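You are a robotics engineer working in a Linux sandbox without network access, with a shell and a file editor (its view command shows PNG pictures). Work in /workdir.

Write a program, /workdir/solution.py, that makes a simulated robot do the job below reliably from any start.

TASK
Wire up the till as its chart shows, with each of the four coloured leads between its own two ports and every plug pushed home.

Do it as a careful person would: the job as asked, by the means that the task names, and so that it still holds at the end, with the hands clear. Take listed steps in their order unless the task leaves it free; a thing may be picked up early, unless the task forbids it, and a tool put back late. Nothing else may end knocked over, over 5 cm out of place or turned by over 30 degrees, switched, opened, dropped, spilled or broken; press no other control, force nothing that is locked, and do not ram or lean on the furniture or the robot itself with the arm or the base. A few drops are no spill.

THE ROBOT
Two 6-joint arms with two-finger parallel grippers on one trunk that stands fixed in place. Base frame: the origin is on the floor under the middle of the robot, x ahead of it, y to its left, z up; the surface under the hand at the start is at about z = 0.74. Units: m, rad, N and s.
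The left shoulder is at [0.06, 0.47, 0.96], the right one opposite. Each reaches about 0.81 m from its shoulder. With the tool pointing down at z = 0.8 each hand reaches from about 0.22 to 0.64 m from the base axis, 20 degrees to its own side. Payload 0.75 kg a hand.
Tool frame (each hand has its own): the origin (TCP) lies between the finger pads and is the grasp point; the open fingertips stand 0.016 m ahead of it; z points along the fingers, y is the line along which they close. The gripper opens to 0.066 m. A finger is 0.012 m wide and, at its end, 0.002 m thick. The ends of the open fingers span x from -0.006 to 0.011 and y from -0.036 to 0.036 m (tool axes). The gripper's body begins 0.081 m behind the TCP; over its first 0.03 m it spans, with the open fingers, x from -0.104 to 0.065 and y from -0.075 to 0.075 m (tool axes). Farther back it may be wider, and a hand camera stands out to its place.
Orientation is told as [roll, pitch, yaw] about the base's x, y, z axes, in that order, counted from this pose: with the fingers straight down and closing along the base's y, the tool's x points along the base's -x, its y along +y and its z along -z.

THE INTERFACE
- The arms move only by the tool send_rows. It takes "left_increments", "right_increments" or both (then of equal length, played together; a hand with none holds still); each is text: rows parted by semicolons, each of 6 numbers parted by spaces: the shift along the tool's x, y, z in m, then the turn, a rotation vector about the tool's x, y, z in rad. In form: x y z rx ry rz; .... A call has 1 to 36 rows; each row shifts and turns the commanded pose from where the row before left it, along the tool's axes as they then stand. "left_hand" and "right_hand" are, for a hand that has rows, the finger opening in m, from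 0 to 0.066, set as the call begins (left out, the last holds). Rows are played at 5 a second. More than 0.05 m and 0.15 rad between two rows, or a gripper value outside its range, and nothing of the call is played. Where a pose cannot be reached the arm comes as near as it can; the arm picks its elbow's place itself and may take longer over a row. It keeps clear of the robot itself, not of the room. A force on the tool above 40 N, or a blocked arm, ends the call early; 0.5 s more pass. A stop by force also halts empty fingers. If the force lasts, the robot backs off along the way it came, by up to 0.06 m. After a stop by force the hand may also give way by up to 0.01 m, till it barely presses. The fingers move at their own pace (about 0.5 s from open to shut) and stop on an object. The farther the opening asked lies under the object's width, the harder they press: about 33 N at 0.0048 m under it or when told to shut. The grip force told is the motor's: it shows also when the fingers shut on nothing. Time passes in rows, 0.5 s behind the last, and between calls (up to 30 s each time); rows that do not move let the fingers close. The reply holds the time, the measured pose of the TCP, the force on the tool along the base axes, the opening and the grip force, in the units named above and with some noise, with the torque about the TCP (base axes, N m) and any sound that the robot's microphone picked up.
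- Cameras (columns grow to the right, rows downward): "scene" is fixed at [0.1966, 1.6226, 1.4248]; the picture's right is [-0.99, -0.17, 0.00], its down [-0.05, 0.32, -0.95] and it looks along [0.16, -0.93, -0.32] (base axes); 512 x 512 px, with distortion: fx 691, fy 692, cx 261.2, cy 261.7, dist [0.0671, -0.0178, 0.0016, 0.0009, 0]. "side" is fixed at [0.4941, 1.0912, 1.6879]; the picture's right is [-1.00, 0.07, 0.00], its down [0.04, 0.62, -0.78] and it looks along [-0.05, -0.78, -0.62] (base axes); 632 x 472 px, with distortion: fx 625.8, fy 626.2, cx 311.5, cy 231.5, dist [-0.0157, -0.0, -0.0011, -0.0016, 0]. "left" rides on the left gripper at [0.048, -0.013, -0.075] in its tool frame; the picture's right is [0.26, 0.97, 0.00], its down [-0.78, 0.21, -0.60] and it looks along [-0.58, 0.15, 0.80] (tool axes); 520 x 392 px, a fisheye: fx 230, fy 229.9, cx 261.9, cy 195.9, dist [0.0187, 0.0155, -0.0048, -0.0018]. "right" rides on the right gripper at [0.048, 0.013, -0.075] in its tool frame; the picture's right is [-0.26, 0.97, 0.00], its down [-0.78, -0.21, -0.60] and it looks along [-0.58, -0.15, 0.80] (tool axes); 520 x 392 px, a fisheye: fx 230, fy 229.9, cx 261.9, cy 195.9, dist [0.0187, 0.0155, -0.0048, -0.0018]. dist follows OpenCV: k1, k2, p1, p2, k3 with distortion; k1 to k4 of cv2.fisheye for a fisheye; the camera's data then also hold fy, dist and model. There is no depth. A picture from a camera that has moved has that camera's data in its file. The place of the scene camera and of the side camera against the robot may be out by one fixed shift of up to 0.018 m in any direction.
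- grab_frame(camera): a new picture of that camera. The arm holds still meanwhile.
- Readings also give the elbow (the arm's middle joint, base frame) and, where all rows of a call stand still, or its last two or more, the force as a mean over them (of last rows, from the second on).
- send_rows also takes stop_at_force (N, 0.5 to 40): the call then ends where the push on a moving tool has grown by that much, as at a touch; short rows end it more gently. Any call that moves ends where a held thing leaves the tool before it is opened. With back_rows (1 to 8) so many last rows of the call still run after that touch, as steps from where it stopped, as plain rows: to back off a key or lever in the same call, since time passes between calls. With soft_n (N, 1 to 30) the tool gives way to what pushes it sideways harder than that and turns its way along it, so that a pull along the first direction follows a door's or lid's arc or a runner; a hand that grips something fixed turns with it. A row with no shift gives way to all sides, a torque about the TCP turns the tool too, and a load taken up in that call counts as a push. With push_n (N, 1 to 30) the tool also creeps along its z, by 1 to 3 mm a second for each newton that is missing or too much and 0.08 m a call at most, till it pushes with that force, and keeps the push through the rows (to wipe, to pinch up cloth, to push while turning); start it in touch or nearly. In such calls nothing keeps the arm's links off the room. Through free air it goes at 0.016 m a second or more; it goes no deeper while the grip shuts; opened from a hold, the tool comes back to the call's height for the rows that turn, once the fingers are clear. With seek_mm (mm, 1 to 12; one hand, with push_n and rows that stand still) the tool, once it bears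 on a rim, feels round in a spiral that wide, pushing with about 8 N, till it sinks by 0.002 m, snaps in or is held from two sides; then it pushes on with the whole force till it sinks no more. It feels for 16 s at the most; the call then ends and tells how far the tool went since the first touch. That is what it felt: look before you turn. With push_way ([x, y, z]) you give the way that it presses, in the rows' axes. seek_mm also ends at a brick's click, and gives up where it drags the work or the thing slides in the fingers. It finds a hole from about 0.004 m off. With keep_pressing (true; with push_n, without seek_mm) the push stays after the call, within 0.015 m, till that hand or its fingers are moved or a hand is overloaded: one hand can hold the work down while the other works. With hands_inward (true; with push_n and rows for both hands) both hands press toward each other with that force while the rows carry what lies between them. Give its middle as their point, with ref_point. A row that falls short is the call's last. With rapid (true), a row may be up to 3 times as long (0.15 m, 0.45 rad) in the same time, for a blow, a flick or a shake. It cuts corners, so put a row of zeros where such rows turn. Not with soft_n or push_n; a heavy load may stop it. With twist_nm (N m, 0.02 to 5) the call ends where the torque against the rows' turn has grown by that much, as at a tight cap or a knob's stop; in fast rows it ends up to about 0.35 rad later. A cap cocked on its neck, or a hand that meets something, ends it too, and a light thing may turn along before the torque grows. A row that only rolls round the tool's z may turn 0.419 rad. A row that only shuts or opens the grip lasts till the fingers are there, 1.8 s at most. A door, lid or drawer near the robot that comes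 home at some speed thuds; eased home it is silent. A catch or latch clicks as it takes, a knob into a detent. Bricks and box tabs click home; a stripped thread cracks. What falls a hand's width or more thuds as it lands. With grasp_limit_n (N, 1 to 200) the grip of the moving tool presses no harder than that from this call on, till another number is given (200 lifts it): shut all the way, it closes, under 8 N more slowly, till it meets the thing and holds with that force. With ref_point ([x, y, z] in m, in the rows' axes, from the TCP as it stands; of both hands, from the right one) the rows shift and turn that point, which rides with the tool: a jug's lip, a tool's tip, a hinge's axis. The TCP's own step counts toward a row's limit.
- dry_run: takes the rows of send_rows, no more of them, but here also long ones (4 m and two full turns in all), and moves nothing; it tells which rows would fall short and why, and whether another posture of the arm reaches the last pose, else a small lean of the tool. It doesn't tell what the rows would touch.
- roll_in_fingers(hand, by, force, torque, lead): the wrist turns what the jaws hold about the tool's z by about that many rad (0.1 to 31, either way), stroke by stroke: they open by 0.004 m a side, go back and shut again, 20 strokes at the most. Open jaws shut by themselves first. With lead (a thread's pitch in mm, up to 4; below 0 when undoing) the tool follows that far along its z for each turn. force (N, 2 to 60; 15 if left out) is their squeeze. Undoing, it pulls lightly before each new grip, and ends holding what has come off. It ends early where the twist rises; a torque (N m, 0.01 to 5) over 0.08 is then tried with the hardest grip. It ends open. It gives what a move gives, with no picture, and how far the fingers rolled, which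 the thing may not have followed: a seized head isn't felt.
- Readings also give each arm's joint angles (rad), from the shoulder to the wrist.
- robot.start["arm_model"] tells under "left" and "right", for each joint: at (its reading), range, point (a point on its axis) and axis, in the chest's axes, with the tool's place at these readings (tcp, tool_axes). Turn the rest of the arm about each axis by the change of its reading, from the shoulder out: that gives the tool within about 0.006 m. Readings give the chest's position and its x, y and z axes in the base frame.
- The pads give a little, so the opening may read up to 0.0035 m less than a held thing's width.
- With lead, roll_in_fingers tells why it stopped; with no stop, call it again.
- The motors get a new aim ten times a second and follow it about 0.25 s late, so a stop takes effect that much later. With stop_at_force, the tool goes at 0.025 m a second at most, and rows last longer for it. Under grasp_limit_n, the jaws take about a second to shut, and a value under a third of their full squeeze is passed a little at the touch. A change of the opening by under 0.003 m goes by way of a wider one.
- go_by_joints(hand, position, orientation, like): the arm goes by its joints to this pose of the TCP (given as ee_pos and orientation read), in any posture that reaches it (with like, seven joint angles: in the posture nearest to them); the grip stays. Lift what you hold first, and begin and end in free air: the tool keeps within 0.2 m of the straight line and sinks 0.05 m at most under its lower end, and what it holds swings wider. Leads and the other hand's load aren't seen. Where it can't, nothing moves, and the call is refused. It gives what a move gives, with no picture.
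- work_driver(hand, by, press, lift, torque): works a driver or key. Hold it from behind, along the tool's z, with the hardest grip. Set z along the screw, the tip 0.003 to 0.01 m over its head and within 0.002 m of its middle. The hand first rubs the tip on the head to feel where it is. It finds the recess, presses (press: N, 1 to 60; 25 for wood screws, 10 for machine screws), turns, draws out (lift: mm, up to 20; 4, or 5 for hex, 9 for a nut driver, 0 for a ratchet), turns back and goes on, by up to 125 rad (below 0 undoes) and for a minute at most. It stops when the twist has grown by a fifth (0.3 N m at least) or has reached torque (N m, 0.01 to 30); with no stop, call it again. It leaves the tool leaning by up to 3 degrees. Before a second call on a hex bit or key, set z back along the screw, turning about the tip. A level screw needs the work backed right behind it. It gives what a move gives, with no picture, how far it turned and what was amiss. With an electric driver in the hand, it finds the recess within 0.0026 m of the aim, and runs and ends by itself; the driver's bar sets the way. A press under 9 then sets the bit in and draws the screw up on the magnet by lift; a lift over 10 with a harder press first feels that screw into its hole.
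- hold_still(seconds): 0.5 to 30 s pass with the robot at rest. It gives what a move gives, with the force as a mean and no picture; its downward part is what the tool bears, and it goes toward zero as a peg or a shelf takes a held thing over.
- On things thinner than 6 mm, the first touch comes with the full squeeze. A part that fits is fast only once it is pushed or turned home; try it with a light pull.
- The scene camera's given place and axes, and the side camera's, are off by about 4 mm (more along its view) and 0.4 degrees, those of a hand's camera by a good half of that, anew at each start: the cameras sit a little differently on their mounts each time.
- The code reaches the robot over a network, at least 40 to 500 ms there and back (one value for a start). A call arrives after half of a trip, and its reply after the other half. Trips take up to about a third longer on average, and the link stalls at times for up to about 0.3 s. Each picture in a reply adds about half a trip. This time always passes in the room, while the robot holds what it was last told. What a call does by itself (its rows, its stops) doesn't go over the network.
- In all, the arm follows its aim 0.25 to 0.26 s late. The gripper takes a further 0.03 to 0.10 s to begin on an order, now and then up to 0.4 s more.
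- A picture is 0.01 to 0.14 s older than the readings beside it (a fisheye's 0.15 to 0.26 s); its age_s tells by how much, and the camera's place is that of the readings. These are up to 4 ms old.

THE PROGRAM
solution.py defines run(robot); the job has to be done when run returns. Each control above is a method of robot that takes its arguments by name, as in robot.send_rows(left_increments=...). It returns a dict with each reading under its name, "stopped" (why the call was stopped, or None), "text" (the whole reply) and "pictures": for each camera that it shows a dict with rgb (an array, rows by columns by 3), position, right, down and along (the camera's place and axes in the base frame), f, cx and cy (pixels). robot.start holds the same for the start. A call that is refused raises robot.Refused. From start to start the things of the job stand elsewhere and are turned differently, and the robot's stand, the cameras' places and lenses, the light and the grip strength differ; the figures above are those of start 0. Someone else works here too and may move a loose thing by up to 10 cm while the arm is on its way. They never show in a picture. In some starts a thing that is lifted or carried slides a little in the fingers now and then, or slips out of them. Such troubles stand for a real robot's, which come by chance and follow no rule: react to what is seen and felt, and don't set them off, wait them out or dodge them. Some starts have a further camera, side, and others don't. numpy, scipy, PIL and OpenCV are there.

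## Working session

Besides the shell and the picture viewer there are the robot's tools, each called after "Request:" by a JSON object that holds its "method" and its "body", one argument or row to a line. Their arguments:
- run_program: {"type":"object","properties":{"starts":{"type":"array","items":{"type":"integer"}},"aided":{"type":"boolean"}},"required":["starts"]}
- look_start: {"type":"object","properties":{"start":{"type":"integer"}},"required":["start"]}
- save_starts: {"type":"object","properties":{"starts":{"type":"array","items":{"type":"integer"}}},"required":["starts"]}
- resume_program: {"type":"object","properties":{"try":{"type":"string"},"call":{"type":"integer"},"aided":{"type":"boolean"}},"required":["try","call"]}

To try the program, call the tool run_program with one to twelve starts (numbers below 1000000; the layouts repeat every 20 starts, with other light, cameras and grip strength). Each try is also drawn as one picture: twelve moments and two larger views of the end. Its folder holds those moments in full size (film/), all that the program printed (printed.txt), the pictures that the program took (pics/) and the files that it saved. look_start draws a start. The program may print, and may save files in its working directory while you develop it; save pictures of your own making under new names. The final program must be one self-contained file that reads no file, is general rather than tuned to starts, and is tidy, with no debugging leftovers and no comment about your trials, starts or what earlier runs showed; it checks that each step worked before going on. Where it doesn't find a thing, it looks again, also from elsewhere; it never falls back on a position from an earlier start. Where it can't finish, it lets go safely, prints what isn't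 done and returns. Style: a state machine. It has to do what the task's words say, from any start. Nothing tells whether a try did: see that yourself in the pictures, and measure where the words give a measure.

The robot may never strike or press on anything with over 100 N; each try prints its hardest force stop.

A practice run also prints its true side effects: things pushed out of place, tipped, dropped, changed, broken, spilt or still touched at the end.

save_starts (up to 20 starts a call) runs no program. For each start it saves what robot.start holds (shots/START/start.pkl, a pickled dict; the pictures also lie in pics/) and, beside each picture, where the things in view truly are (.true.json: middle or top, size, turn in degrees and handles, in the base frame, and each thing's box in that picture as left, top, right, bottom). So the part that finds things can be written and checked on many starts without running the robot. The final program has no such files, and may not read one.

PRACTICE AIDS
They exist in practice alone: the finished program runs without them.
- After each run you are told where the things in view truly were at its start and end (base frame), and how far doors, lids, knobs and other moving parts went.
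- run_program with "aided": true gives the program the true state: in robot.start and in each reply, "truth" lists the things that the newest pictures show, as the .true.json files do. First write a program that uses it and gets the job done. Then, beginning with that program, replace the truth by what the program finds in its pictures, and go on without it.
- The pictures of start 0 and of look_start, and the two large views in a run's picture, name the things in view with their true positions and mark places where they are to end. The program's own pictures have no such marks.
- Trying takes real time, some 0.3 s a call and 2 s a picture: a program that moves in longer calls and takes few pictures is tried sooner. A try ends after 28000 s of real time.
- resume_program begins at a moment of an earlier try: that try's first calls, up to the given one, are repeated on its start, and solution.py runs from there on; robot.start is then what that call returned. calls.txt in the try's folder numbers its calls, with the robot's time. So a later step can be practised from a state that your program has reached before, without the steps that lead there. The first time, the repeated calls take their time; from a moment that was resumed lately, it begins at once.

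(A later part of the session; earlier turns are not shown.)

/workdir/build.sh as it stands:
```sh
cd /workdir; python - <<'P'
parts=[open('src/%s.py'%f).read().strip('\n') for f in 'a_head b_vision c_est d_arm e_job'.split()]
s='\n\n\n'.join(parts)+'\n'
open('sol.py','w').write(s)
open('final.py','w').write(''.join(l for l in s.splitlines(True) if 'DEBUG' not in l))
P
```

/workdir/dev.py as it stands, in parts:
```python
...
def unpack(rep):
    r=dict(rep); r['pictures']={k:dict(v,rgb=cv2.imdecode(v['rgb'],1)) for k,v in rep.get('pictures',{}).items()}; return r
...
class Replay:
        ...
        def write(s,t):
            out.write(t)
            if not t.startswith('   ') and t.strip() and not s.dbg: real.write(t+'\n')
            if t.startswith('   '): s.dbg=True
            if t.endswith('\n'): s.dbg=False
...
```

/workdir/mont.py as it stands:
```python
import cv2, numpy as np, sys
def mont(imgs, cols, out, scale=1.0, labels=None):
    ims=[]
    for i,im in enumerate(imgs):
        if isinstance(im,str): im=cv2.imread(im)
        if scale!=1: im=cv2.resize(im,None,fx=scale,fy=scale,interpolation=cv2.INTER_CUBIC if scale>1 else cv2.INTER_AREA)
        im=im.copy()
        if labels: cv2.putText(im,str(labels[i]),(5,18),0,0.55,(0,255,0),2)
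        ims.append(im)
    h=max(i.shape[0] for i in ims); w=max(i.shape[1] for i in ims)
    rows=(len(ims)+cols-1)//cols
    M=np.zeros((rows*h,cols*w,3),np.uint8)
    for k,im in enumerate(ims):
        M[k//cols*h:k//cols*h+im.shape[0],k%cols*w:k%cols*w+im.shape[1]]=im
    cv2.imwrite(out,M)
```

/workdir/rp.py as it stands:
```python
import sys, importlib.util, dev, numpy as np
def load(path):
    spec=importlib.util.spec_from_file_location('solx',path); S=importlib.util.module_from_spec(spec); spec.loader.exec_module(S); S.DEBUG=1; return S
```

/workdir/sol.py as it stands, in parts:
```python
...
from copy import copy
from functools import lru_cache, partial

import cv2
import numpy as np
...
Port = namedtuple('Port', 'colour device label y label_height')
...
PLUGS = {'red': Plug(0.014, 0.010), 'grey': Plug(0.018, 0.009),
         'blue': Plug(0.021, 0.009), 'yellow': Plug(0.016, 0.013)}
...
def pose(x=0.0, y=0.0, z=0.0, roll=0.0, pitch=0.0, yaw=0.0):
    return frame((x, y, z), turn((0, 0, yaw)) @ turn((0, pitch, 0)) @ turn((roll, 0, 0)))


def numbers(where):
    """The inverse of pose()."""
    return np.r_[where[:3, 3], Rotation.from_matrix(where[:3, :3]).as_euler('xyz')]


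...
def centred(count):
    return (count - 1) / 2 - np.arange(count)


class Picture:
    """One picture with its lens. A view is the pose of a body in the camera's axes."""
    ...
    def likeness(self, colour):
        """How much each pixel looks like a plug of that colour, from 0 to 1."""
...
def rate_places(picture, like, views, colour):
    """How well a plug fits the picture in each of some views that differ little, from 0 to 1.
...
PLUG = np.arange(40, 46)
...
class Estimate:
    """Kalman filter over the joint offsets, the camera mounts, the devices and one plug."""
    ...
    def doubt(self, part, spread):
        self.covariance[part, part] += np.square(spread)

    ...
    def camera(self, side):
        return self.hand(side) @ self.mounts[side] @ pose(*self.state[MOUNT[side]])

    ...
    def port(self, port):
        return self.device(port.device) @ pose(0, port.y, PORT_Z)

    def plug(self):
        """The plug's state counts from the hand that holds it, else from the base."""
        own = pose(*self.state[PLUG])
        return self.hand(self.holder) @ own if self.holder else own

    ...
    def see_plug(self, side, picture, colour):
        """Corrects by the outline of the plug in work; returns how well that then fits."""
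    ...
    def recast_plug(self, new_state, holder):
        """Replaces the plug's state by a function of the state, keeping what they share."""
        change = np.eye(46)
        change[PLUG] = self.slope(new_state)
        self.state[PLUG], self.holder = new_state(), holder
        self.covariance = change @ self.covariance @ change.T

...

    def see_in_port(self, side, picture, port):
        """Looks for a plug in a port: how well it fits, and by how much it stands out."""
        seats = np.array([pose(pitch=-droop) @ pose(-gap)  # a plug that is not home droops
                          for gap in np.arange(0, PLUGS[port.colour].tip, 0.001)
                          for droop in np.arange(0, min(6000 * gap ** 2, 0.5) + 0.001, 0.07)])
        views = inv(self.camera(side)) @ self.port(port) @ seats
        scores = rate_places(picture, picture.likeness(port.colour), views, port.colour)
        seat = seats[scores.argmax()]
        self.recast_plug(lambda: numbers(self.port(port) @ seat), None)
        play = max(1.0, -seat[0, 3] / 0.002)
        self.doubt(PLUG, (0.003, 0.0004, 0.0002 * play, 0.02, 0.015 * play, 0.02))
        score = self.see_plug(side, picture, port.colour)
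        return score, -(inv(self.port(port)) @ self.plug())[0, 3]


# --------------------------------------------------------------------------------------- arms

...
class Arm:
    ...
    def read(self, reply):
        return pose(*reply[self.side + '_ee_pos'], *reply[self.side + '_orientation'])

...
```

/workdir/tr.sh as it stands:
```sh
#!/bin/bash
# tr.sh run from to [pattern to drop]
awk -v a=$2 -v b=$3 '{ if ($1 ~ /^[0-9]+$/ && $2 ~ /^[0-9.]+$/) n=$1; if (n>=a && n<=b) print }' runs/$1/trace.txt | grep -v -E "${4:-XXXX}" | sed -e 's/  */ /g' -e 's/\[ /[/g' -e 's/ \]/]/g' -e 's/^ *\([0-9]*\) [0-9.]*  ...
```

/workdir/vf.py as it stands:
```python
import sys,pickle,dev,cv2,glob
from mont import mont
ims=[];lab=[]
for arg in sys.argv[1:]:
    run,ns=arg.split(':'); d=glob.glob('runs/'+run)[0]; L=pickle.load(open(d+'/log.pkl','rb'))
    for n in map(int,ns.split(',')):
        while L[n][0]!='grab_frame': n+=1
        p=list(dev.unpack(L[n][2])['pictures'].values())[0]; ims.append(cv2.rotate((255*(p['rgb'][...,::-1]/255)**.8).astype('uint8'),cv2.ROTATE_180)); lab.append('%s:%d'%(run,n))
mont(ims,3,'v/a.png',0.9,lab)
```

```bash
cd /workdir && ./tr.sh 027_start115 130 250 'steady|letters|spot|== next_port|== reach_for|== line_up|== carry' | cut -c1-170 | head -150
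```

```text
130 move off [0.6 -0.3 2.4 0.3 -0.2 -0.1] F [1.9 6.4 -3.6] op 0.0659 
131 see_in_port [0.159, 0.0095] tip [-1.1 0.3 0.] [0.8 -20.4 -1.4] TRUE [0.7 -0.2 0.6] [-23. -16.] 
131 == find_plug
 lying [(0.78, [-0.06, -0.141, 0.052]), (0.77, [-0.06, -0.141, 0.0]), (0.28, [-0.025, 0.005, -3.089])]
132 move off [0.5 1.1 3. 0.6 -0.1 0.2] F [1.5 6.7 -3.2] op 0.0659 
 lying [(0.91, [-0.061, -0.14, 0.0]), (0.92, [-0.062, -0.14, 0.0]), (0.3, [0.018, 0.024, 0.105])]
134 move off [-1.3 -1.6 5.3 0.9 -1. 0.2] F [4.5 5. -0.6] op 0.0659 
135 move off [-0.8 -0.1 -0.3 -0.1 0.2 0.1] F [-0.6 8.2 1.5] op 0.066 
 lying [(0.2, [0.012, -0.001, -0.419])]
137 move off [0.1 -0.5 2.6 -0.7 0.1 0.4] F [2.6 -8.2 -4.] op 0.066 
 lying [(0.27, [-0.012, -0.252, 2.461])]
139 move off [-1.8 0.6 4.1 -0.7 -0.7 0.2] F [4. -6.5 -0.8] op 0.066 
140 move off [-1.8 -0.6 1.2 0. -0.5 0.1] F [-1.2 -5.1 2.7] op 0.0659 
 lying [(0.79, [-0.061, 0.082, 0.105]), (0.84, [-0.061, 0.082, 0.105])]
142 move off [-0.1 0.2 0.7 -0. -0.4 -0.] F [-2.6 -4.7 3.1] op 0.0395 
143 follow_plug 0.945 tip [-52.2 -138.6 -35.1] [-0.2 -0.1 2.5] TRUE [-52.5 -138.7 -35.] [0. 3.] own [-0.3 1.9 -25.7 0.1 0.3 -0.6]
143 == grip
144 move off [0.5 0.5 1.2 0. 0.1 0.2] F [-2.1 -4.5 2.8] op 0.0395 
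145 follow_plug 0.7958 tip [-51.1 -138.8 -35.1] [-0.3 -0.2 2.8] TRUE [-52.5 -138.7 -35.] [0. 3.] own [1.5 -0.8 -1.4 -0.1 -0.3 0.]
147 move off [0.2 -1.6 -3.4 -0.3 0.4 -0.3] tip [-51.1 -138.7 1.5] [-0.3 0.4 -0.3] TRUE [-51.5 -139.6 2.] [0. 1.] F [-0.1 -2. -4.5] op 0.0199 
148 follow_plug 0.5733 tip [-51.5 -139.7 2.6] [-0.2 -0. -0.4] TRUE [-51.5 -139.6 2.] [0. 1.] own [0.1 -0.3 -1. 0.1 -0.4 -0.1]
149 move off [-0. -2.6 -1.4 -0.6 0.2 -0.] tip [-12.1 -2.8 -0.5] [-0.6 0.2 -0.] TRUE [-12.5 -3.6 -1.] [0. 1.] F [-3.2 -5.7 2.5] op 0.0199 
150 follow_plug 0.7099 tip [-12.1 -3.6 -0.7] [-0.5 0.3 -0.5] TRUE [-12.5 -2.6 -1.] [0. 1.] own [0.2 -0.4 -1.1 0.4 -0.1 -0.3]
151 move off [-2.8 0. -1.6 -0.4 0.1 0.3] tip [-8.8 0.1 -1.7] [-0.4 0.2 0.3] TRUE [-10.5 0.9 -2.] [0. 2.] F [-3.5 -6.2 2.5] op 0.0199 
152 follow_plug 0.6891 tip [-9.3 0.3 -1.9] [-0.7 0.5 0.2] TRUE [-10.5 0.9 -2.] [0. 2.] own [0.4 -0.4 -1.2 0.2 0.3 -0.4]
153 move off [-1.3 1.2 -0.2 0. -0. 0.1] tip [-5.3 1.3 -0.2] [0. -0. 0.1] TRUE [-6.5 1.4 -1.] [0. 1.] F [-1.4 -3.1 2.3] op 0.0198 
154 move off [-1.6 0.7 -0.5 0.1 -0.1 -0.] tip [-4.6 0.7 -0.4] [0.1 -0.1 -0.] TRUE [-6.5 1.4 -1.] [0. 1.] F [-2.4 -4.6 2.5] op 0.0198 
155 move off [-1.1 0.2 -1.3 -0.1 0.1 -0.] tip [-3.6 0.2 -1.3] [-0.1 0.1 -0.] TRUE [-5.5 0.4 -2.] [0. 1.] F [-4. -7. 1.9] op 0.0198 
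155 == enter
156 press [4. 0. 0. 8.] tip [4.9 -1. -0.3] [0.1 0.2 -0.1] TRUE [3.5 -0.6 0.] [0. 1.] F [-8.8 -5.9 2.8] 
156 == push_home
157 press [7.9 -1. -0.3 8.] tip [6.8 -0.6 -0.3] [0. 0.1 -0.1] TRUE [4.5 -0.6 0.4] [-1. 1.] F [-13.8 -9. 3.9] 
158 press [9.8 -0.6 -0.3 10.] tip [9.8 -0.8 -0.2] [-0.1 0.2 0.2] TRUE [7.5 -0.1 0.] [0. 2.] F [-14.1 -5.6 2.5] snap <SNAP>
159 press [12.8 -0.8 -0.2 12.] tip [11.1 -1. -0.3] [0.2 0.3 -0.] TRUE [9.5 -0.6 0.] [0. 1.] F [-20.6 -10.9 5.9] snap 
160 press [12.8 -1. -0.3 14.] tip [11.2 -1.1 -0.4] [0.6 0.4 -0.5] TRUE [9.5 0.4 0.] [0. 1.] F [-20.6 -7.2 4.4] snap 
161 press [12.8 -1.1 -0.4 16.] tip [11.3 -1.1 -0.4] [0.5 0.5 -0.5] TRUE [9.5 0.4 0.] [0. 1.] F [-21.6 -4.3 4.7] snap 
162 press [12.8 -1.1 -0.4 18.] tip [11.4 -1.1 -0.4] [0.5 0.4 -0.5] TRUE [9.5 0.4 0.] [0. 1.] F [-23.9 -6.6 3.5] snap 
163 press [12.8 -1.1 -0.4 20.] tip [11.6 -1.1 -0.4] [0.4 0.5 -0.5] TRUE [8.5 0.4 0.] [0. 1.] F [-27.1 -5.4 4.6] snap 
163 == let_go
166 move off [-0.9 -0.1 -6.2 -0.6 0.4 0.] F [3.4 6.9 -3.2] op 0.0396 snap 
167 see_in_port [0.8141, -0.0002] tip [9.2 -0.1 -0.1] [0.1 0.5 0.1] TRUE [8.5 0. 0.] [0. 0.] 
 seat 0.81 gap -0.2 True
167 == inspect_port right blue VIDEO
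168 move off [-0.3 1.3 3.9 1. -0.3 0.1] F [1.8 4. -4.] op 0.0659 snap 
169 see_in_port [-0.0, -0.0] tip [9. 0. 0.] [0. 0. 0.] TRUE [8.5 220. 0.] [0. 0.] 
169 == find_plug
 lying [(0.45, [-0.017, 0.239, 0.314]), (0.45, [-0.016, 0.24, 0.314])]
170 move off [-2.2 0.8 -1.5 -0.1 0.3 0.3] F [-4.7 -5.8 2.6] op 0.04 <POP>
171 follow_plug 0.2804 tip [-14.6 240.9 -35.1] [-0.1 0.1 40.8] TRUE [-17.6 213.8 -35.] [0. -48.] own [-4.4 -2.9 -23.9 0.3 -0.1 22.7]
reach_for_plug: the plug is no longer where it was
171 == recover right blue VIDEO
173 move off [-0.9 -1.7 -4.4 -0.4 0.2 0.1] F [4. 6.2 -4.7] op 0.0398 
173 == inspect_port right blue VIDEO
174 move off [0.5 1.6 3.3 0.5 -0.5 0.1] F [1.5 4.7 -3.8] op 0.0658 
175 see_in_port [-0.0, -0.0] tip [9. 0. 0.] [0. 0. 0.] TRUE [-0.7 223.3 -21.6] [6. 3.] 
175 == find_plug
 lying [(0.79, [-0.036, 0.22, -1.676]), (0.79, [-0.035, 0.22, -1.676])]
176 move off [-0.5 -0.9 1.3 0.1 0.1 0.1] F [-1.2 -6. 1.] op 0.0658 
 lying [(0.76, [-0.025, -0.001, -0.942]), (0.63, [-0.019, 0.004, -0.681])]
178 move off [0.3 -1.7 -3.2 -0.4 0.3 -0.1] F [-5.8 -11. 2.] op 0.0398 
179 follow_plug 0.5221 tip [-16.3 213.4 -35.] [-0. -0.1 -47.7] TRUE [-0.7 223.3 -21.6] [6. 3.] own [-3.7 -3.4 -22.4 0.4 0.1 -8.5]
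179 == grip
180 move off [1. 1.5 -0.7 0.2 0.2 0.3] F [2.5 8.2 4.7] op 0.0398 
181 follow_plug 0.514 tip [-15.8 216.2 -35.1] [0.1 0. -48.4] TRUE [-17.9 216.5 -35.] [0. -49.] own [-0.8 1. 1. 0.2 -0.2 -0.9]
183 move off [-0.9 -1.5 -7.1 -0.8 0.6 -0.1] tip [-19.1 213.8 -2.4] [-0.8 0.6 -0.1] TRUE [-21.6 213.3 -1.] [0. -4.] F [2.6 8.2 -4.5] op 0.0207 
184 follow_plug 0.5062 tip [-19.9 215. -1.2] [-0.9 0.7 -0.2] TRUE [-21.6 213.3 -1.] [0. -4.] own [-0.3 0.4 1.3 -0. -0.2 -0.3]
185 move off [-0. -0.9 1.2 0.1 -0.4 0.1] tip [-11.9 -0.9 2.4] [0.1 -0.4 0.1] TRUE [-12.6 0.7 1.] [0. 4.] F [-4. -2.5 2.5] op 0.0201 
186 follow_plug 0.3623 tip [-13.6 -0.1 1.6] [-0.2 -0.1 0.2] TRUE [-12.6 0.7 1.] [0. 4.] own [-0.1 0.2 0.9 -0.1 0.3 -0.3]
187 move off [0.9 -0.5 1.2 0.1 -0.1 0.] tip [-5.1 -0.5 1.3] [0.1 -0.1 0.] TRUE [-4.6 0.7 1.] [0. 4.] F [-4. -1.8 3.2] op 0.0201 
188 follow_plug 0.3897 tip [-5.9 -0.7 0.7] [0. 0.1 -0.2] TRUE [-4.6 0.7 1.] [0. 4.] own [-0.1 0.1 0.7 -0.1 0.6 -0.3]
189 move off [0.6 0.3 0.5 0.1 0. -0.2] tip [-3.4 0.2 0.5] [0.1 0. -0.2] TRUE [-3.6 0.7 0.] [0. 4.] F [-4.7 -2.8 2.3] op 0.0201 
189 == enter
190 press [4. 0. 0. 8.] tip [2.6 0.3 -0.2] [0.1 0.2 0.4] TRUE [2.4 0.7 0.] [0. 4.] F [-12.7 -3. 2.7] 
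191 follow_plug 0.4497 tip [-6.1 0. 17.7] [-0.4 -29.3 0.5] TRUE [-2. 6. 34.1] [-27. 16.] own [-5.8 0.2 14.2 -0.5 -29. 0.1]
enter: the plug has slid too far in the fingers
191 == recover right blue VIDEO
recover: stopped in row 9 (right hand): the force on the tool passed its limit at 46 N (the readings are from after the stop); the commanded pose is now the measured one
194 move off [2.2 0.6 15.1 1.7 -0.7 -0.] F [-0.2 -0.9 -4.] op 0.0402 
195 == inspect_port right blue VIDEO
196 move off [0.1 0.4 1.7 0.3 -0.1 -0.1] F [-1.3 -5.1 1.8] op 0.0656 
197 see_in_port [-0.0, -0.0] tip [9. 0. 0.] [0. 0. 0.] TRUE [-0.2 109.8 -33.8] [16. 22.] 
197 == find_plug
 lying [(0.89, [-0.027, 0.112, -0.524]), (0.61, [0.006, 0.117, 0.576]), (0.88, [-0.027, 0.111, -0.576])]
198 move off [-7.9 -2.7 -3.4 -0.9 1.2 -0.1] F [-16.2 -11.8 5.5] op 0.0386 
199 follow_plug 0.8594 tip [-27.2 105.2 -34.8] [-0. -0.4 -35.2] TRUE [-23.7 104.3 -35.] [0. -34.] own [-0.7 2.6 -21.5 1.2 -1.1 -4.7]
199 == grip
200 move off [-1.4 1. -0. 0.1 0.1 -0.] F [-4.2 -5.8 3.7] op 0.0398 <POP>
 shift [-5.4 2.4]
201 follow_plug 0.7956 tip [-22.5 102. -34.9] [-0.2 -0.2 -34.9] TRUE [-2.1 109.9 -33.3] [15. 22.] own [2.6 -0.1 0.6 0. -0.1 -0.4]
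203 move off [0.6 -0.2 -3.5 -0.5 0.5 -0.3] tip [-21.5 102.3 1.3] [-0.5 0.5 -0.3] TRUE [-25.5 103.6 1.6] [1. -1.] F [3.4 5.2 -4.] op 0.0198 
204 follow_plug 0.7821 tip [-22.9 103.2 1.6] [-0.2 0.7 0.1] TRUE [-25.5 103.6 1.6] [1. -1.] own [1.8 -0.4 0.8 0.3 0.2 -0.3]
205 move off [1.6 1.3 0.5 0.2 -0.2 0.2] tip [-10.4 1.5 1.6] [0.2 -0.2 0.2] TRUE [-11.5 1.6 2.] [0. -1.] F [-4. -2.8 3.8] op 0.0198 
206 follow_plug 0.7592 tip [-10.2 2. 1.8] [0.3 -0.3 -0.2] TRUE [-11.5 1.6 2.] [0. -1.] own [1.9 -0.5 0.9 0.5 0.2 -0.4]
207 move off [1.6 1.3 0.7 0.5 -0.3 -0.4] tip [-4.3 1.2 0.9] [0.5 -0.3 -0.4] TRUE [-7.5 1.6 1.] [0. -1.] F [-3.5 -2.5 3.1] op 0.0198 
208 follow_plug 0.7572 tip [-5.4 1.1 0.8] [0.4 -0.2 -0.4] TRUE [-6.5 1.6 1.] [0. -1.] own [1.8 -0.5 0.9 0.4 0.4 -0.4]
209 move off [1. 1.5 0.7 0.3 -0.2 -0.2] tip [-3. 1.4 0.8] [0.3 -0.2 -0.2] TRUE [-5.5 1.6 1.] [0. -1.] F [-4. -3.7 2.6] op 0.0198 
210 move off [1.3 0.6 0.4 0.5 -0. -0.2] tip [-1.6 0.6 0.4] [0.5 -0. -0.2] TRUE [-3.5 0.6 0.] [0. -1.] F [-3.5 -2.9 2.8] op 0.0198 
211 move off [0.5 1.6 1.3 -0. -0.3 -0.2] tip [-1.9 1.4 1.5] [-0. -0.3 -0.2] TRUE [-4.5 1.6 1.4] [-1. -1.] F [-2.3 -3.3 3.5] op 0.0198 
211 == enter
212 press [4. 0. 0. 8.] tip [5.2 -0. 0.4] [0.5 0.1 -0.5] TRUE [2.5 0.6 -0.4] [1. -1.] F [-10.7 -3.2 3.3] 
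212 FAULT hang blue VIDEO
213 move off [1.3 -0.2 0.4 -0. -0.2 0.3] tip [4.8 0. 0.5] [-0. -0.2 0.3] TRUE [2.5 0. -0.4] [1. 0.] F [6. 3.6 1.9] op 0.0198 
push_home: left hanging
214 == recover right blue VIDEO
216 move off [0.5 -1. 2.2 0.1 -0.2 0.3] F [4.4 3.2 -3.7] op 0.04 
216 == inspect_port right blue VIDEO
217 move off [-0.3 0.7 1.5 0.1 0.1 0.4] F [2.3 4.4 -4.1] op 0.0661 
218 see_in_port [0.7928, 0.0046] tip [4.4 0.7 0.] [-0.3 -0.3 -4.5] TRUE [2.3 0. 0.] [0. -7.] 
219 move off [1.3 1. 0.7 0.1 -0.2 0.2] F [-4.3 -3.6 2.2] op 0.04 
220 see_in_port [0.734, 0.0036] tip [5.4 0.6 0.1] [0.8 -3.8 -4.1] TRUE [2.3 0. 0.] [0. -7.] own [-0.4 -0. -25.9 1.1 -3.1 0.4]
220 == grip
221 move off [-1.1 0.2 -0.1 0. 0.1 0.1] F [2.2 0. 3.9] op 0.04 
222 see_in_port [0.2779, 0.0022] tip [6.8 0.3 -0.4] [0.6 -0.9 -0.7] TRUE [2.3 0. 0.] [0. -7.] own [3.3 -0.2 1. 0.3 2.8 3.4]
grip: the plug is no longer where it was
222 == recover right blue VIDEO
224 move off [0.2 -0.2 -3.1 -0.2 0.3 -0.1] F [4.3 3.7 -4.3] op 0.04 
224 == inspect_port right blue VIDEO
225 move off [0.5 1.3 0.4 0.2 0. 0.3] F [4.2 4.3 -4.8] op 0.0659 
226 see_in_port [0.8031, 0.0046] tip [4.4 0.7 -0.1] [0.1 -0.2 -4.7] TRUE [2.3 0. 0.] [0. -7.] 
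227 move off [-0.4 -0.5 0. 0.1 0.1 0.1] F [-4.2 -3.5 2.] op 0.0399 
228 see_in_port [0.6596, 0.0032] tip [5.8 0.7 0.1] [0.3 -4.5 -3.6] TRUE [2.3 0. 0.] [0. -7.] own [1.4 1.2 -25.8 0.2 -4.3 1.1]
228 == grip
229 move off [-0.7 -0.1 -1. -0.4 0.1 0.] F [2.4 0.6 2.7] op 0.0399 
230 see_in_port [0.6196, 0.0024] tip [6.6 0.9 -0.2] [-0.3 -0.8 -3.4] TRUE [2.3 0. 0.] [0. -7.] own [2.5 1.3 2.1 0.1 3.6 0.3]
231 move off [0.2 0.2 -0.2 0.2 -0.2 -0.] F [-1.5 -0.7 -4.8] op 0.0399 
232 see_in_port [0.4669, -0.0018] tip [10.8 1. -0.1] [0.3 -0. -1.] TRUE [2.3 0. 0.] [0. -7.] own [5.1 -0.7 0.4 0.5 0.9 2.4]
233 move off [1. 1.6 1.4 0.1 -0.2 -0.1] F [0.4 2.3 -4.7] op 0.0399 
234 see_in_port [0.2856, 0.0043] tip [4.7 1.1 -0.1] [0.4 -1.1 -0.7] TRUE [2.3 0. 0.] [0. -7.] own [-6.7 -1.8 -1.6 0. -1. 0.4]
grip: the plug is no longer where it was
234 == recover right blue VIDEO
236 move off [-0.1 -0.8 -1.7 0.1 0.1 -0.1] F [5.4 3.9 -3.9] op 0.0399 
236 == inspect_port right blue VIDEO
237 move off [-0. 0.5 2.6 0.3 0.1 -0.1] F [3.1 4.3 -4.9] op 0.0659 
238 see_in_port [0.8099, 0.0045] tip [4.5 0.7 0.1] [-0.3 -0.7 -4.5] TRUE [2.3 0. 0.] [0. -7.] 
239 move off [-0.2 1. 0.8 -0.1 -0.3 0.2] F [-3.2 -3.2 2.] op 0.04 
240 see_in_port [0.7871, 0.0044] tip [4.5 0.6 0.3] [1.1 -3. -4.7] TRUE [2.3 0. 0.] [0. -7.] own [-0.4 -0.6 -26.3 1.5 -2. -0.3]
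240 == grip
241 move off [-0.7 0.9 -0.4 0.1 0.1 -0.1] F [1.5 0.9 2.7] op 0.04 
242 see_in_port [0.7469, 0.0033] tip [5.7 0.5 -0.1] [-0.2 -0.7 -4.2] TRUE [2.3 0. 0.] [0. -7.] own [2.6 -0.4 1.2 -1.1 2.1 0.6]
243 move off [-1.1 0.9 -2.3 -0.1 0.2 0.1] F [-1. 0.2 -5.1] op 0.04 
244 see_in_port [0.4892, -0.0018] tip [10.8 0.6 -0.] [0.1 -1. -1.4] TRUE [2.3 0. 0.] [0. -7.] own [7.3 -1.5 2.6 0.5 -0.6 2.6]
245 move off [-1.4 -1.4 -2.1 0. 0.3 -0.] F [3. 4.7 -5.1] op 0.04 
246 see_in_port [0.2391, 0.0024] tip [6.6 0.6 -0.4] [0.6 -1.9 -1.] TRUE [2.3 0. 0.] [0. -7.] own [-2.5 1.3 1.4 0.6 -1.2 0.5]
grip: the plug is no longer where it was
246 == recover right blue VIDEO
248 move off [-0.5 0.2 0.5 -0.1 0.1 0.1] F [4.3 2.9 -3.6] op 0.04 
248 == inspect_port right grey DATA
249 move off [-1.7 -2.5 4.9 0.4 -0.6 -0.1] F [1.8 5.6 0.4] op 0.0661 
250 move off [-1.1 -2.8 -1.4 -0.5 0.2 0.1] F [-2.7 6.1 2.5] op 0.066 
```

```bash
cd /workdir && python vf.py 027_start115:131,218,220,222,232,246
```

```text
(no output)
```

View /workdir/v/a.png

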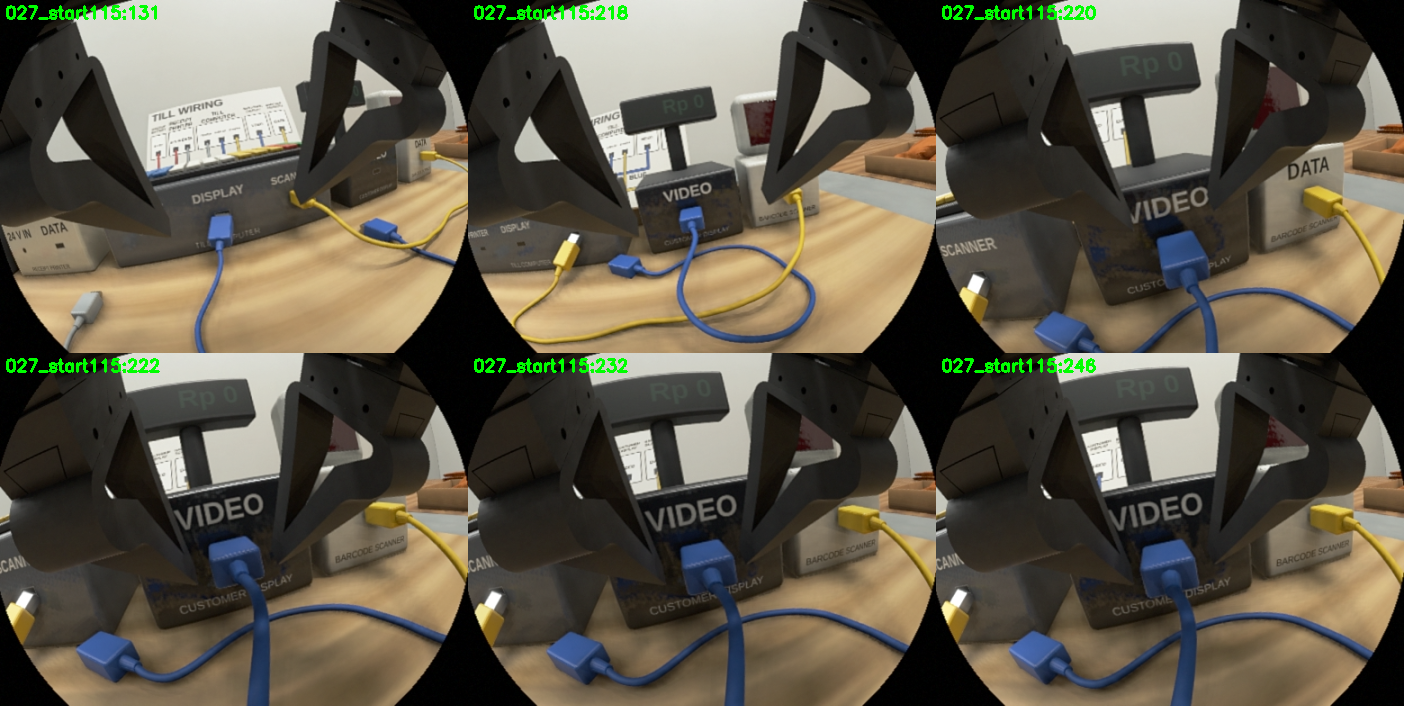

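```bash
cd /workdir && python - <<'P'
p='src/c_est.py'; s=open(p).read()
a=s.index("    def see_in_port(")
s=s[:a]+'''    def see_in_port(self, side, picture, port):
        """Looks for a plug in a port: how well it fits, and by how much it stands out."""
        view, like = inv(self.camera(side)) @ self.port(port), picture.likeness(port.colour)
        gaps, best = np.arange(0, PLUGS[port.colour].tip + 0.0005, 0.001), -1
        for droop, swing in product(np.arange(7) * 0.07, centred(7) * 0.09):
            loose = np.hypot(droop, swing)  # the farther out a plug is, the more it can lean
            seats = [pose(pitch=-droop, yaw=swing) @ pose(-gap) for gap in gaps[gaps >= loose / 60]]
            scores = rate_places(picture, like, view @ np.array(seats), port.colour) - 0.2 * loose
            if scores.max() > best:
                best, seat = scores.max(), seats[scores.argmax()]
        self.recast_plug(lambda: numbers(self.port(port) @ seat), None)
        play = max(1.0, -seat[0, 3] / 0.002)
        self.doubt(PLUG, (0.003, 0.0004, 0.0002 * play, 0.02, 0.015 * play, 0.015 * play))
        score = self.see_plug(side, picture, port.colour)
        return score, -(inv(self.port(port)) @ self.plug())[0, 3]
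'''
open(p,'w').write(s)
p='src/a_head.py'; s=open(p).read()
s=s.replace("from functools import lru_cache, partial\n","from functools import lru_cache, partial\nfrom itertools import product\n")
open(p,'w').write(s)
P
sh build.sh
cat > t29.py <<'P'
# see_in_port, old and new, on logged pictures
import sys,pickle,re,glob,numpy as np,rp,dev,time
from numpy.linalg import inv
from multiprocessing import Pool
New=rp.load('sol.py'); Old=rp.load('sol_v14.py')
TIP=dict(red=10,grey=9,blue=9,yellow=13)
def one(S,pic,portview,colour):
    E=S.Estimate.__new__(S.Estimate); E.holder=None; E.state=np.zeros(46); E.covariance=np.eye(46)*1e-12
    cam=inv(portview); E.camera=lambda side:cam; E.port=lambda p:S.pose()
    sc,gap=E.see_in_port('x',S.Picture(pic),S.Port(colour,0,0,0,0)); return sc,gap*1000,*np.degrees(E.state[S.PLUG[4:]])
def job(d):
    rows=[]
    L=pickle.load(open(d+'/log.pkl','rb')); T={}
    for l in open(d+'/trace.txt'):
        m=re.search(r'^ *(\d+) .*see_in_port.*TRUE \[(.*?)\] \[(.*?)\]',l)
        if m: T[int(m.group(1))]=np.array((m.group(2)+' '+m.group(3)).split(),float)
    for s in pickle.load(open(d+'/snaps.pkl','rb')):
        if s['tag']!='see_in_port' or s['n'] not in T: continue
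        pic=dev.unpack(L[s['n']][2])['pictures'][s['side']]; t=T[s['n']]
        inn=abs(t[2])<4 and t[0]>-1 and abs(t[1])<6
        rows.append((inn,int(d.split('start')[1]),s['n'],TIP[s['colour']]-t[0],t[3],t[4],*one(Old,pic,s['port'],s['colour']),*one(New,pic,s['port'],s['colour'])))
    return rows
with Pool(4) as p: R=np.array(sum(p.map(job,sorted(sum([glob.glob('runs/'+a) for a in sys.argv[1:]],[]))),[]))
np.set_printoptions(precision=2,suppress=True,linewidth=200,threshold=100000)
ish=(R[:,3]<1.2)&(abs(R[:,4])<4)
out=R[R[:,0]==0]; home=R[(R[:,0]==1)&ish]; part=R[(R[:,0]==1)&~ish]
print('empty',len(out),'max score old/new',np.sort(out[:,6])[-4:],np.sort(out[:,10])[-4:])
print('home',len(home),'min score',home[:,6].min(),home[:,10].min(),'gap old',np.percentile(home[:,7],[0,50,95,99,100]),'new',np.percentile(home[:,11],[0,50,95,99,100]))
print('part',len(part),'scores',np.percentile(part[:,6],[0,5,25,50]),np.percentile(part[:,10],[0,5,25,50]))
for k in (7,11): print(' err gap/droop/yaw',[np.percentile(abs(part[:,k+j]-part[:,3+j]),[50,90,100]).round(1).tolist() for j in range(3)])
print(part[(part[:,10]<.45)|(abs(part[:,11]-part[:,3])>4)][:,1:].round(1))
P
nproc; time OMP_NUM_THREADS=1 python t29.py '027_*' '026_*' '025_*'
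```

```text
2
empty 125 max score old/new [ 0.08  0.09  0.09  0.1 ] [ 0.11  0.11  0.15  0.18]
home 234 min score 0.4397530595221648 0.4405005953546973 gap old [-2.13 -0.21  0.68  1.3   1.89] new [-2.26 -0.21  0.67  1.27  1.95]
part 107 scores [ 0.11  0.29  0.5   0.76] [ 0.4   0.42  0.7   0.79]
 err gap/droop/yaw [[0.8, 4.4, 8.6], [0.7, 10.9, 20.8], [0.6, 2.7, 16.0]]
 err gap/droop/yaw [[1.1, 3.2, 4.4], [1.1, 3.6, 5.9], [0.8, 2.1, 3.6]]
[[115.  154.    5.5  -1.   -3.    0.4   6.6  -2.5  -2.8   0.4   4.8  -4.7  -4.5]
 [115.  156.    5.5  -1.   -3.    0.4   5.1   0.2  -2.2   0.4   3.3  -0.8  -4.3]
 [212.   98.    5.5   0.   -1.    0.8   6.1   1.1  -0.8   0.8   1.1  -3.7  -4.6]
 [115.  273.    5.6  -1.   -4.    0.4   4.4  -1.7  -3.7   0.4   4.9  -0.   -4.4]
 [115.  275.    5.6  -1.   -4.    0.4   5.5   0.8  -1.7   0.4   2.2   2.6  -5.2]
 [212.   56.    6.5   2.    1.    0.9   5.    0.1   1.6   0.9   2.3  -3.9   4.4]
 [318.  164.    5.5  -1.    0.    0.5   5.2  -0.5  -0.3   0.4   5.2  -0.5  -0.5]
 [318.  166.    5.5  -1.    0.    0.4   6.1  -2.1  -0.7   0.4   6.   -1.9  -0.9]
 [318.  168.    5.5  -1.    0.    0.4   4.3  -0.6  -0.5   0.4   4.2  -0.7  -0.7]
 [318.  170.    5.5  -1.    0.    0.4   4.2  -0.8  -0.2   0.4   4.2  -0.8  -0.3]
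 [459.  141.    4.5   0.    0.    0.4   5.6  -1.3  -0.6   0.4   5.5  -1.4  -0.8]
 [459.  143.    4.5   0.    0.    0.4   4.5   0.3  -0.2   0.4   4.5   0.2  -0.2]]
real	2m12.642s
user	4m6.693s
sys	0m9.850s
```

```bash
cd /workdir && sed -i 's/port.colour) - 0.2 \* loose/port.colour) - 0.6 * loose/' src/c_est.py && sh build.sh && sed -i 's/Pool(4)/Pool(2)/' t29.py && OMP_NUM_THREADS=1 python t29.py '027_*' '026_*' '025_*'
```

```text
empty 125 max score old/new [ 0.08  0.09  0.09  0.1 ] [ 0.07  0.08  0.08  0.1 ]
home 234 min score 0.4397530595221648 0.4405005953546973 gap old [-2.13 -0.21  0.68  1.3   1.89] new [-2.26 -0.21  0.67  1.27  1.95]
part 107 scores [ 0.11  0.29  0.5   0.76] [ 0.4   0.42  0.7   0.79]
 err gap/droop/yaw [[0.8, 4.4, 8.6], [0.7, 10.9, 20.8], [0.6, 2.7, 16.0]]
 err gap/droop/yaw [[1.2, 2.9, 4.4], [1.0, 3.6, 5.3], [0.8, 2.1, 3.6]]
[[115.  154.    5.5  -1.   -3.    0.4   6.6  -2.5  -2.8   0.4   4.8  -4.7  -4.5]
 [115.  156.    5.5  -1.   -3.    0.4   5.1   0.2  -2.2   0.4   3.3  -0.8  -4.3]
 [212.   98.    5.5   0.   -1.    0.8   6.1   1.1  -0.8   0.8   1.1  -3.7  -4.6]
 [115.  273.    5.6  -1.   -4.    0.4   4.4  -1.7  -3.7   0.4   4.9  -0.   -4.4]
 [115.  275.    5.6  -1.   -4.    0.4   5.5   0.8  -1.7   0.4   2.2   2.6  -5.2]
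 [318.  164.    5.5  -1.    0.    0.5   5.2  -0.5  -0.3   0.4   5.2  -0.5  -0.5]
 [318.  166.    5.5  -1.    0.    0.4   6.1  -2.1  -0.7   0.4   6.   -1.9  -0.9]
 [318.  168.    5.5  -1.    0.    0.4   4.3  -0.6  -0.5   0.4   4.2  -0.7  -0.7]
 [318.  170.    5.5  -1.    0.    0.4   4.2  -0.8  -0.2   0.4   4.2  -0.8  -0.3]
 [459.  141.    4.5   0.    0.    0.4   5.6  -1.3  -0.6   0.4   5.5  -1.4  -0.8]
 [459.  143.    4.5   0.    0.    0.4   4.5   0.3  -0.2   0.4   4.5   0.2  -0.2]]
```

```bash
cd /workdir && sed -i 's/0.02, 0.015 \* play, 0.015 \* play))/0.02, 0.015 * play, 0.02))/' src/c_est.py && sh build.sh && OMP_NUM_THREADS=1 python t29.py '027_*' '026_*' '025_*'
```

```text
empty 125 max score old/new [ 0.08  0.09  0.09  0.1 ] [ 0.07  0.08  0.08  0.1 ]
home 234 min score 0.4397530595221648 0.4397530595221648 gap old [-2.13 -0.21  0.68  1.3   1.89] new [-2.13 -0.21  0.68  1.3   1.89]
part 107 scores [ 0.11  0.29  0.5   0.76] [ 0.4   0.43  0.7   0.8 ]
 err gap/droop/yaw [[0.8, 4.4, 8.6], [0.7, 10.9, 20.8], [0.6, 2.7, 16.0]]
 err gap/droop/yaw [[1.2, 3.0, 4.3], [1.0, 3.5, 5.9], [0.8, 2.1, 3.4]]
[[115.  154.    5.5  -1.   -3.    0.4   6.6  -2.5  -2.8   0.4   4.8  -4.8  -4.6]
 [115.  156.    5.5  -1.   -3.    0.4   5.1   0.2  -2.2   0.4   3.3  -0.8  -4.3]
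 [212.   98.    5.5   0.   -1.    0.8   6.1   1.1  -0.8   0.8   1.2  -3.6  -4.4]
 [115.  273.    5.6  -1.   -4.    0.4   4.4  -1.7  -3.7   0.4   4.9  -0.2  -4.5]
 [115.  275.    5.6  -1.   -4.    0.4   5.5   0.8  -1.7   0.4   2.3   2.6  -5.2]
 [318.  166.    5.5  -1.    0.    0.4   6.1  -2.1  -0.7   0.4   6.1  -2.1  -0.7]
 [318.  168.    5.5  -1.    0.    0.4   4.3  -0.6  -0.5   0.4   4.3  -0.6  -0.5]
 [318.  170.    5.5  -1.    0.    0.4   4.2  -0.8  -0.2   0.4   4.2  -0.8  -0.2]
 [459.  141.    4.5   0.    0.    0.4   5.6  -1.3  -0.6   0.4   5.6  -1.3  -0.6]
 [459.  143.    4.5   0.    0.    0.4   4.5   0.3  -0.2   0.4   4.5   0.3  -0.2]]
```

```bash
cd /workdir && cat > t30.py <<'P'
import sys,pickle,glob,numpy as np,rp,dev
from numpy.linalg import inv
S=rp.load('sol.py'); np.set_printoptions(precision=2,suppress=True,linewidth=200)
for d,n in (('runs/026_start212',98),('runs/027_start212',98),('runs/027_start115',131),('runs/027_start115',222),('runs/026_start318',240)):
  L=pickle.load(open(d+'/log.pkl','rb'))
  for s in pickle.load(open(d+'/snaps.pkl','rb')):
    if s['tag']=='see_in_port' and s['n']==n:
        pic=S.Picture(dev.unpack(L[n][2])['pictures'][s['side']]); c=s['colour']; like=pic.likeness(c); gaps=np.arange(0,S.PLUGS[c].tip+.0005,.001)
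        A=np.zeros((7,7)); G=A.copy()
        for i,dr in enumerate(np.arange(7)*.07):
            for j,sw in enumerate(S.centred(7)*.09):
                g=gaps[gaps>=np.hypot(dr,sw)/60]; sc=S.rate_places(pic,like,s['port']@np.array([S.pose(pitch=-dr,yaw=sw)@S.pose(-x) for x in g]),c); A[i,j]=sc.max(); G[i,j]=g[sc.argmax()]*1000
        print(d,n,c); print(np.c_[A,G])
P
python t30.py
```

```text
runs/026_start212 98 blue
[[ 0.15  0.17  0.2   0.52  0.55  0.29  0.21  5.    4.    4.    5.    2.    3.    5.  ]
 [ 0.08  0.09  0.19  0.36  0.61  0.29  0.15  5.    4.    2.    2.    2.    4.    5.  ]
 [ 0.05  0.1   0.1   0.19  0.3   0.25  0.1   6.    4.    3.    3.    3.    4.    6.  ]
 [ 0.03  0.06  0.06  0.13  0.18  0.15  0.09  6.    5.    4.    4.    4.    5.    7.  ]
 [ 0.03  0.06  0.03  0.09  0.12  0.1   0.08  9.    9.    9.    9.    5.    6.    8.  ]
 [ 0.04  0.09  0.03  0.06  0.14  0.09  0.06  9.    9.    8.    6.    8.    7.    8.  ]
 [ 0.04  0.09  0.02  0.06  0.12  0.09  0.07  9.    8.    9.    9.    8.    9.    9.  ]]
runs/027_start212 98 blue
[[ 0.16  0.19  0.2   0.77  0.4   0.24  0.23  5.    4.    5.    5.    4.    3.    5.  ]
 [ 0.09  0.1   0.22  0.65  0.46  0.28  0.19  5.    4.    2.    2.    2.    4.    5.  ]
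 [ 0.05  0.1   0.12  0.36  0.29  0.27  0.14  6.    4.    3.    4.    3.    4.    6.  ]
 [ 0.03  0.06  0.09  0.23  0.2   0.14  0.1   9.    5.    4.    4.    4.    5.    6.  ]
 [ 0.03  0.08  0.05  0.14  0.12  0.1   0.09  9.    9.    5.    5.    6.    6.    8.  ]
 [ 0.03  0.07  0.04  0.13  0.11  0.08  0.06  9.    7.    9.    8.    7.    8.    9.  ]
 [ 0.04  0.09  0.04  0.1   0.13  0.06  0.07  9.    9.    8.    9.    9.    8.    9.  ]]
runs/027_start115 131 blue
[[ 0.03  0.03  0.03  0.03  0.11  0.34  0.22  5.    5.    6.    9.    9.    9.    9.  ]
 [ 0.02  0.03  0.05  0.07  0.15  0.5   0.43  7.    7.    9.    9.    9.    9.    9.  ]
 [ 0.03  0.07  0.09  0.1   0.18  0.56  0.59  9.    9.    9.    9.    9.    9.    9.  ]
 [ 0.06  0.08  0.09  0.09  0.17  0.49  0.67  9.    9.    9.    9.    8.    8.    8.  ]
 [ 0.07  0.09  0.12  0.11  0.2   0.46  0.74  9.    9.    9.    9.    9.    9.    9.  ]
 [ 0.08  0.11  0.16  0.14  0.24  0.45  0.81  9.    9.    9.    9.    9.    9.    9.  ]
 [ 0.08  0.12  0.17  0.15  0.24  0.41  0.71  9.    8.    8.    9.    8.    8.    9.  ]]
runs/027_start115 222 blue
[[ 0.15  0.18  0.18  0.22  0.39  0.36  0.2   5.    3.    3.    3.    2.    6.    6.  ]
 [ 0.12  0.16  0.19  0.2   0.32  0.24  0.17  6.    4.    2.    2.    2.    4.    5.  ]
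 [ 0.09  0.11  0.15  0.16  0.21  0.19  0.09  6.    4.    3.    4.    3.    4.    6.  ]
 [ 0.08  0.06  0.08  0.09  0.09  0.1   0.08  6.    5.    4.    4.    4.    7.    7.  ]
 [ 0.07  0.05  0.05  0.05  0.07  0.09  0.07  9.    7.    5.    5.    6.    9.    9.  ]
 [ 0.07  0.05  0.05  0.03  0.07  0.1   0.07  8.    9.    9.    7.    8.    8.    8.  ]
 [ 0.05  0.05  0.05  0.04  0.07  0.1   0.05  9.    8.    9.    9.    9.    9.    9.  ]]
runs/026_start318 240 red
[[  0.05   0.14   0.47   0.12   0.05   0.03   0.02  10.    10.    10.    10.    10.     3.     8.  ]
 [  0.08   0.16   0.53   0.13   0.06   0.03   0.01   6.     7.     9.     6.     6.     5.     7.  ]
 [  0.09   0.19   0.66   0.14   0.07   0.05   0.03   6.    10.    10.    10.     3.     6.    10.  ]
 [  0.1    0.22   0.68   0.15   0.07   0.07   0.06  10.    10.    10.    10.     9.    10.    10.  ]
 [  0.12   0.29   0.71   0.21   0.11   0.11   0.07   9.    10.    10.    10.    10.    10.    10.  ]
 [  0.16   0.37   0.79   0.24   0.14   0.12   0.09   9.     9.    10.     9.     9.    10.     8.  ]
 [  0.18   0.42   0.84   0.26   0.15   0.11   0.09   9.     9.     9.     8.     8.     9.     9.  ]]
```

```bash
cd /workdir && python - <<'P'
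p='src/c_est.py'; s=open(p).read()
old=s[s.index("            loose = np.hypot(droop, swing)"):s.index("            if scores.max() > best:\n                best, seat")]
new='''            lean = np.hypot(droop, swing)  # the farther out a plug is, the more it can lean
            seats = [pose(pitch=-droop, yaw=swing) @ pose(-gap)
                     for gap in gaps if lean <= 6500 * gap ** 2]
            scores = rate_places(picture, like, view @ np.array(seats), port.colour) - 0.5 * lean
'''
s=s.replace(old,new); open(p,'w').write(s)
P
sh build.sh && OMP_NUM_THREADS=1 python t29.py '027_*' '026_*' '025_*'; python -c "
import rp; S=rp.load('sol.py'); print(S.centred(7)*.09)"
```

```text
empty 125 max score old/new [ 0.08  0.09  0.09  0.1 ] [ 0.08  0.08  0.08  0.1 ]
home 234 min score 0.4397530595221648 0.4397530595221648 gap old [-2.13 -0.21  0.68  1.3   1.89] new [-2.13 -0.21  0.68  1.3   1.89]
part 107 scores [ 0.11  0.29  0.5   0.76] [ 0.4   0.43  0.7   0.8 ]
 err gap/droop/yaw [[0.8, 4.4, 8.6], [0.7, 10.9, 20.8], [0.6, 2.7, 16.0]]
 err gap/droop/yaw [[0.8, 2.4, 3.6], [0.8, 2.6, 5.9], [0.8, 1.9, 2.5]]
[[115.  154.    5.5  -1.   -3.    0.4   6.6  -2.5  -2.8   0.4   4.9  -5.1  -4.6]
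 [115.  156.    5.5  -1.   -3.    0.4   5.1   0.2  -2.2   0.4   3.   -1.   -4.4]
 [115.  273.    5.6  -1.   -4.    0.4   4.4  -1.7  -3.7   0.4   4.9  -0.2  -4.5]
 [115.  275.    5.6  -1.   -4.    0.4   5.5   0.8  -1.7   0.4   2.3   2.6  -5.2]
 [318.  166.    5.5  -1.    0.    0.4   6.1  -2.1  -0.7   0.4   6.1  -2.1  -0.7]
 [318.  168.    5.5  -1.    0.    0.4   4.3  -0.6  -0.5   0.4   4.3  -0.6  -0.5]
 [318.  170.    5.5  -1.    0.    0.4   4.2  -0.8  -0.2   0.4   4.2  -0.8  -0.2]
 [459.  141.    4.5   0.    0.    0.4   5.6  -1.3  -0.6   0.4   5.6  -1.3  -0.6]
 [459.  143.    4.5   0.    0.    0.4   4.5   0.3  -0.2   0.4   4.5   0.3  -0.2]]
[ 0.3  0.2  0.1  0.  -0.1 -0.2 -0.3]
```

Request:
{"method": "run_program", "body": {
  "starts": [115,73],
  "aided": true
}}

```text
start 115: the program ran to its end; ended at 441 s after 281 calls; force stops 0; side effects: none; picture: runs/028_start115/film.png
truly, at the start (base frame, m): red lead middle [0.268, 0.33, 0.752]; red plug middle [0.357, 0.392, 0.756], turned -90.0 degrees; red plug middle [0.357, 0.268, 0.756], turned -90.0 degrees; grey lead middle [0.268, 0.15, 0.752]; grey plug middle [0.356, 0.212, 0.756], turned -90.0 degrees; grey plug middle [0.356, 0.088, 0.756], turned -90.0 degrees; blue lead middle [0.258, -0.08, 0.752]; blue plug middle [0.356, 0.03, 0.756], turned -90.0 degrees; blue plug middle [0.356, -0.19, 0.756], turned -90.0 degrees; yellow lead middle [0.258, -0.355, 0.752]; yellow plug middle [0.358, -0.245, 0.756], turned -90.0 degrees; yellow plug middle [0.358, -0.465, 0.756], turned -90.0 degrees; receipt printer middle [0.487, 0.19, 0.819], turned -90.0 degrees; backup battery middle [0.487, 0.34, 0.819], turned -90.0 degrees; customer display middle [0.487, -0.27, 0.842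], turned -90.0 degrees; till computer middle [0.487, -0.05, 0.798], turned -90.0 degrees
truly, at the end (base frame, m): red lead middle [0.33, 0.283, 0.777]; red plug middle [0.418, 0.34, 0.791], turned -90.0 degrees; red plug middle [0.418, 0.226, 0.791], turned -90.0 degrees; grey lead middle [0.331, 0.094, 0.774]; grey plug middle [0.418, 0.154, 0.79], turned -90.0 degrees; grey plug middle [0.418, 0.035, 0.791], turned -90.0 degrees; blue lead middle [0.322, -0.159, 0.766]; blue plug middle [0.418, -0.05, 0.791], turned -90.0 degrees; blue plug middle [0.418, -0.269, 0.791], turned -90.0 degrees; yellow lead middle [0.33, -0.27, 0.773]; yellow plug middle [0.42, -0.135, 0.791], turned -90.0 degrees; yellow plug middle [0.421, -0.405, 0.791], turned -90.0 degrees; barcode scanner middle [0.489, -0.405, 0.831], turned -90.0 degrees; backup battery middle [0.489, 0.34, 0.819], turned -90.0 degrees; customer display middle [0.489, -0.27, 0.842], turned -90.0 degrees; receipt printer middle [0.489, 0.19, 0.819], turned -90.0 degrees
push_home: left hanging
push_home: left hanging
push_home: left hanging
push_home: left hanging
push_home: left hanging
8 of 8 plugs are home.

start 73: the program ran to its end; ended at 512 s after 294 calls; force stops 0; side effects: none; picture: runs/028_start73/film.png
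truly, at the start (base frame, m): red lead middle [0.266, 0.312, 0.752]; red plug middle [0.354, 0.375, 0.756], turned -89.0 degrees; red plug middle [0.356, 0.251, 0.756], turned -89.0 degrees; grey lead middle [0.268, 0.132, 0.752]; grey plug middle [0.356, 0.195, 0.756], turned -89.0 degrees; grey plug middle [0.358, 0.071, 0.756], turned -89.0 degrees; blue lead middle [0.262, -0.098, 0.752]; blue plug middle [0.359, 0.013, 0.756], turned -89.0 degrees; blue plug middle [0.362, -0.207, 0.756], turned -89.0 degrees; yellow lead middle [0.265, -0.373, 0.752]; yellow plug middle [0.365, -0.262, 0.756], turned -89.0 degrees; yellow plug middle [0.368, -0.482, 0.756], turned -89.0 degrees; till computer middle [0.49, -0.065, 0.798], turned -89.0 degrees; customer display middle [0.493, -0.285, 0.842], turned -89.0 degrees; till kit board middle [0.387, -0.051, 0.759], turned -89.0 degrees; receipt printer middle [0.487, 0.175, 0.819], turned -89.0 degrees
truly, at the end (base frame, m): red lead middle [0.33, 0.266, 0.773]; red plug middle [0.416, 0.323, 0.79], turned -89.0 degrees; red plug middle [0.418, 0.21, 0.79], turned -89.0 degrees; grey lead middle [0.332, 0.078, 0.776]; grey plug middle [0.419, 0.138, 0.791], turned -89.0 degrees; grey plug middle [0.421, 0.019, 0.791], turned -89.0 degrees; blue lead middle [0.328, -0.176, 0.766]; blue plug middle [0.422, -0.066, 0.791], turned -89.0 degrees; blue plug middle [0.425, -0.286, 0.791], turned -89.0 degrees; yellow lead middle [0.337, -0.287, 0.774]; yellow plug middle [0.425, -0.151, 0.791], turned -89.0 degrees; yellow plug middle [0.429, -0.421, 0.791], turned -90.0 degrees; backup battery middle [0.487, 0.325, 0.819], turned -89.0 degrees; barcode scanner middle [0.497, -0.42, 0.831], turned -89.0 degrees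; customer display middle [0.495, -0.285, 0.842], turned -89.0 degrees; receipt printer middle [0.489, 0.175, 0.819], turned -89.0 degrees
push_home: left hanging
push_home: left hanging
push_home: left hanging
push_home: left hanging
push_home: left hanging
8 of 8 plugs are home.
```

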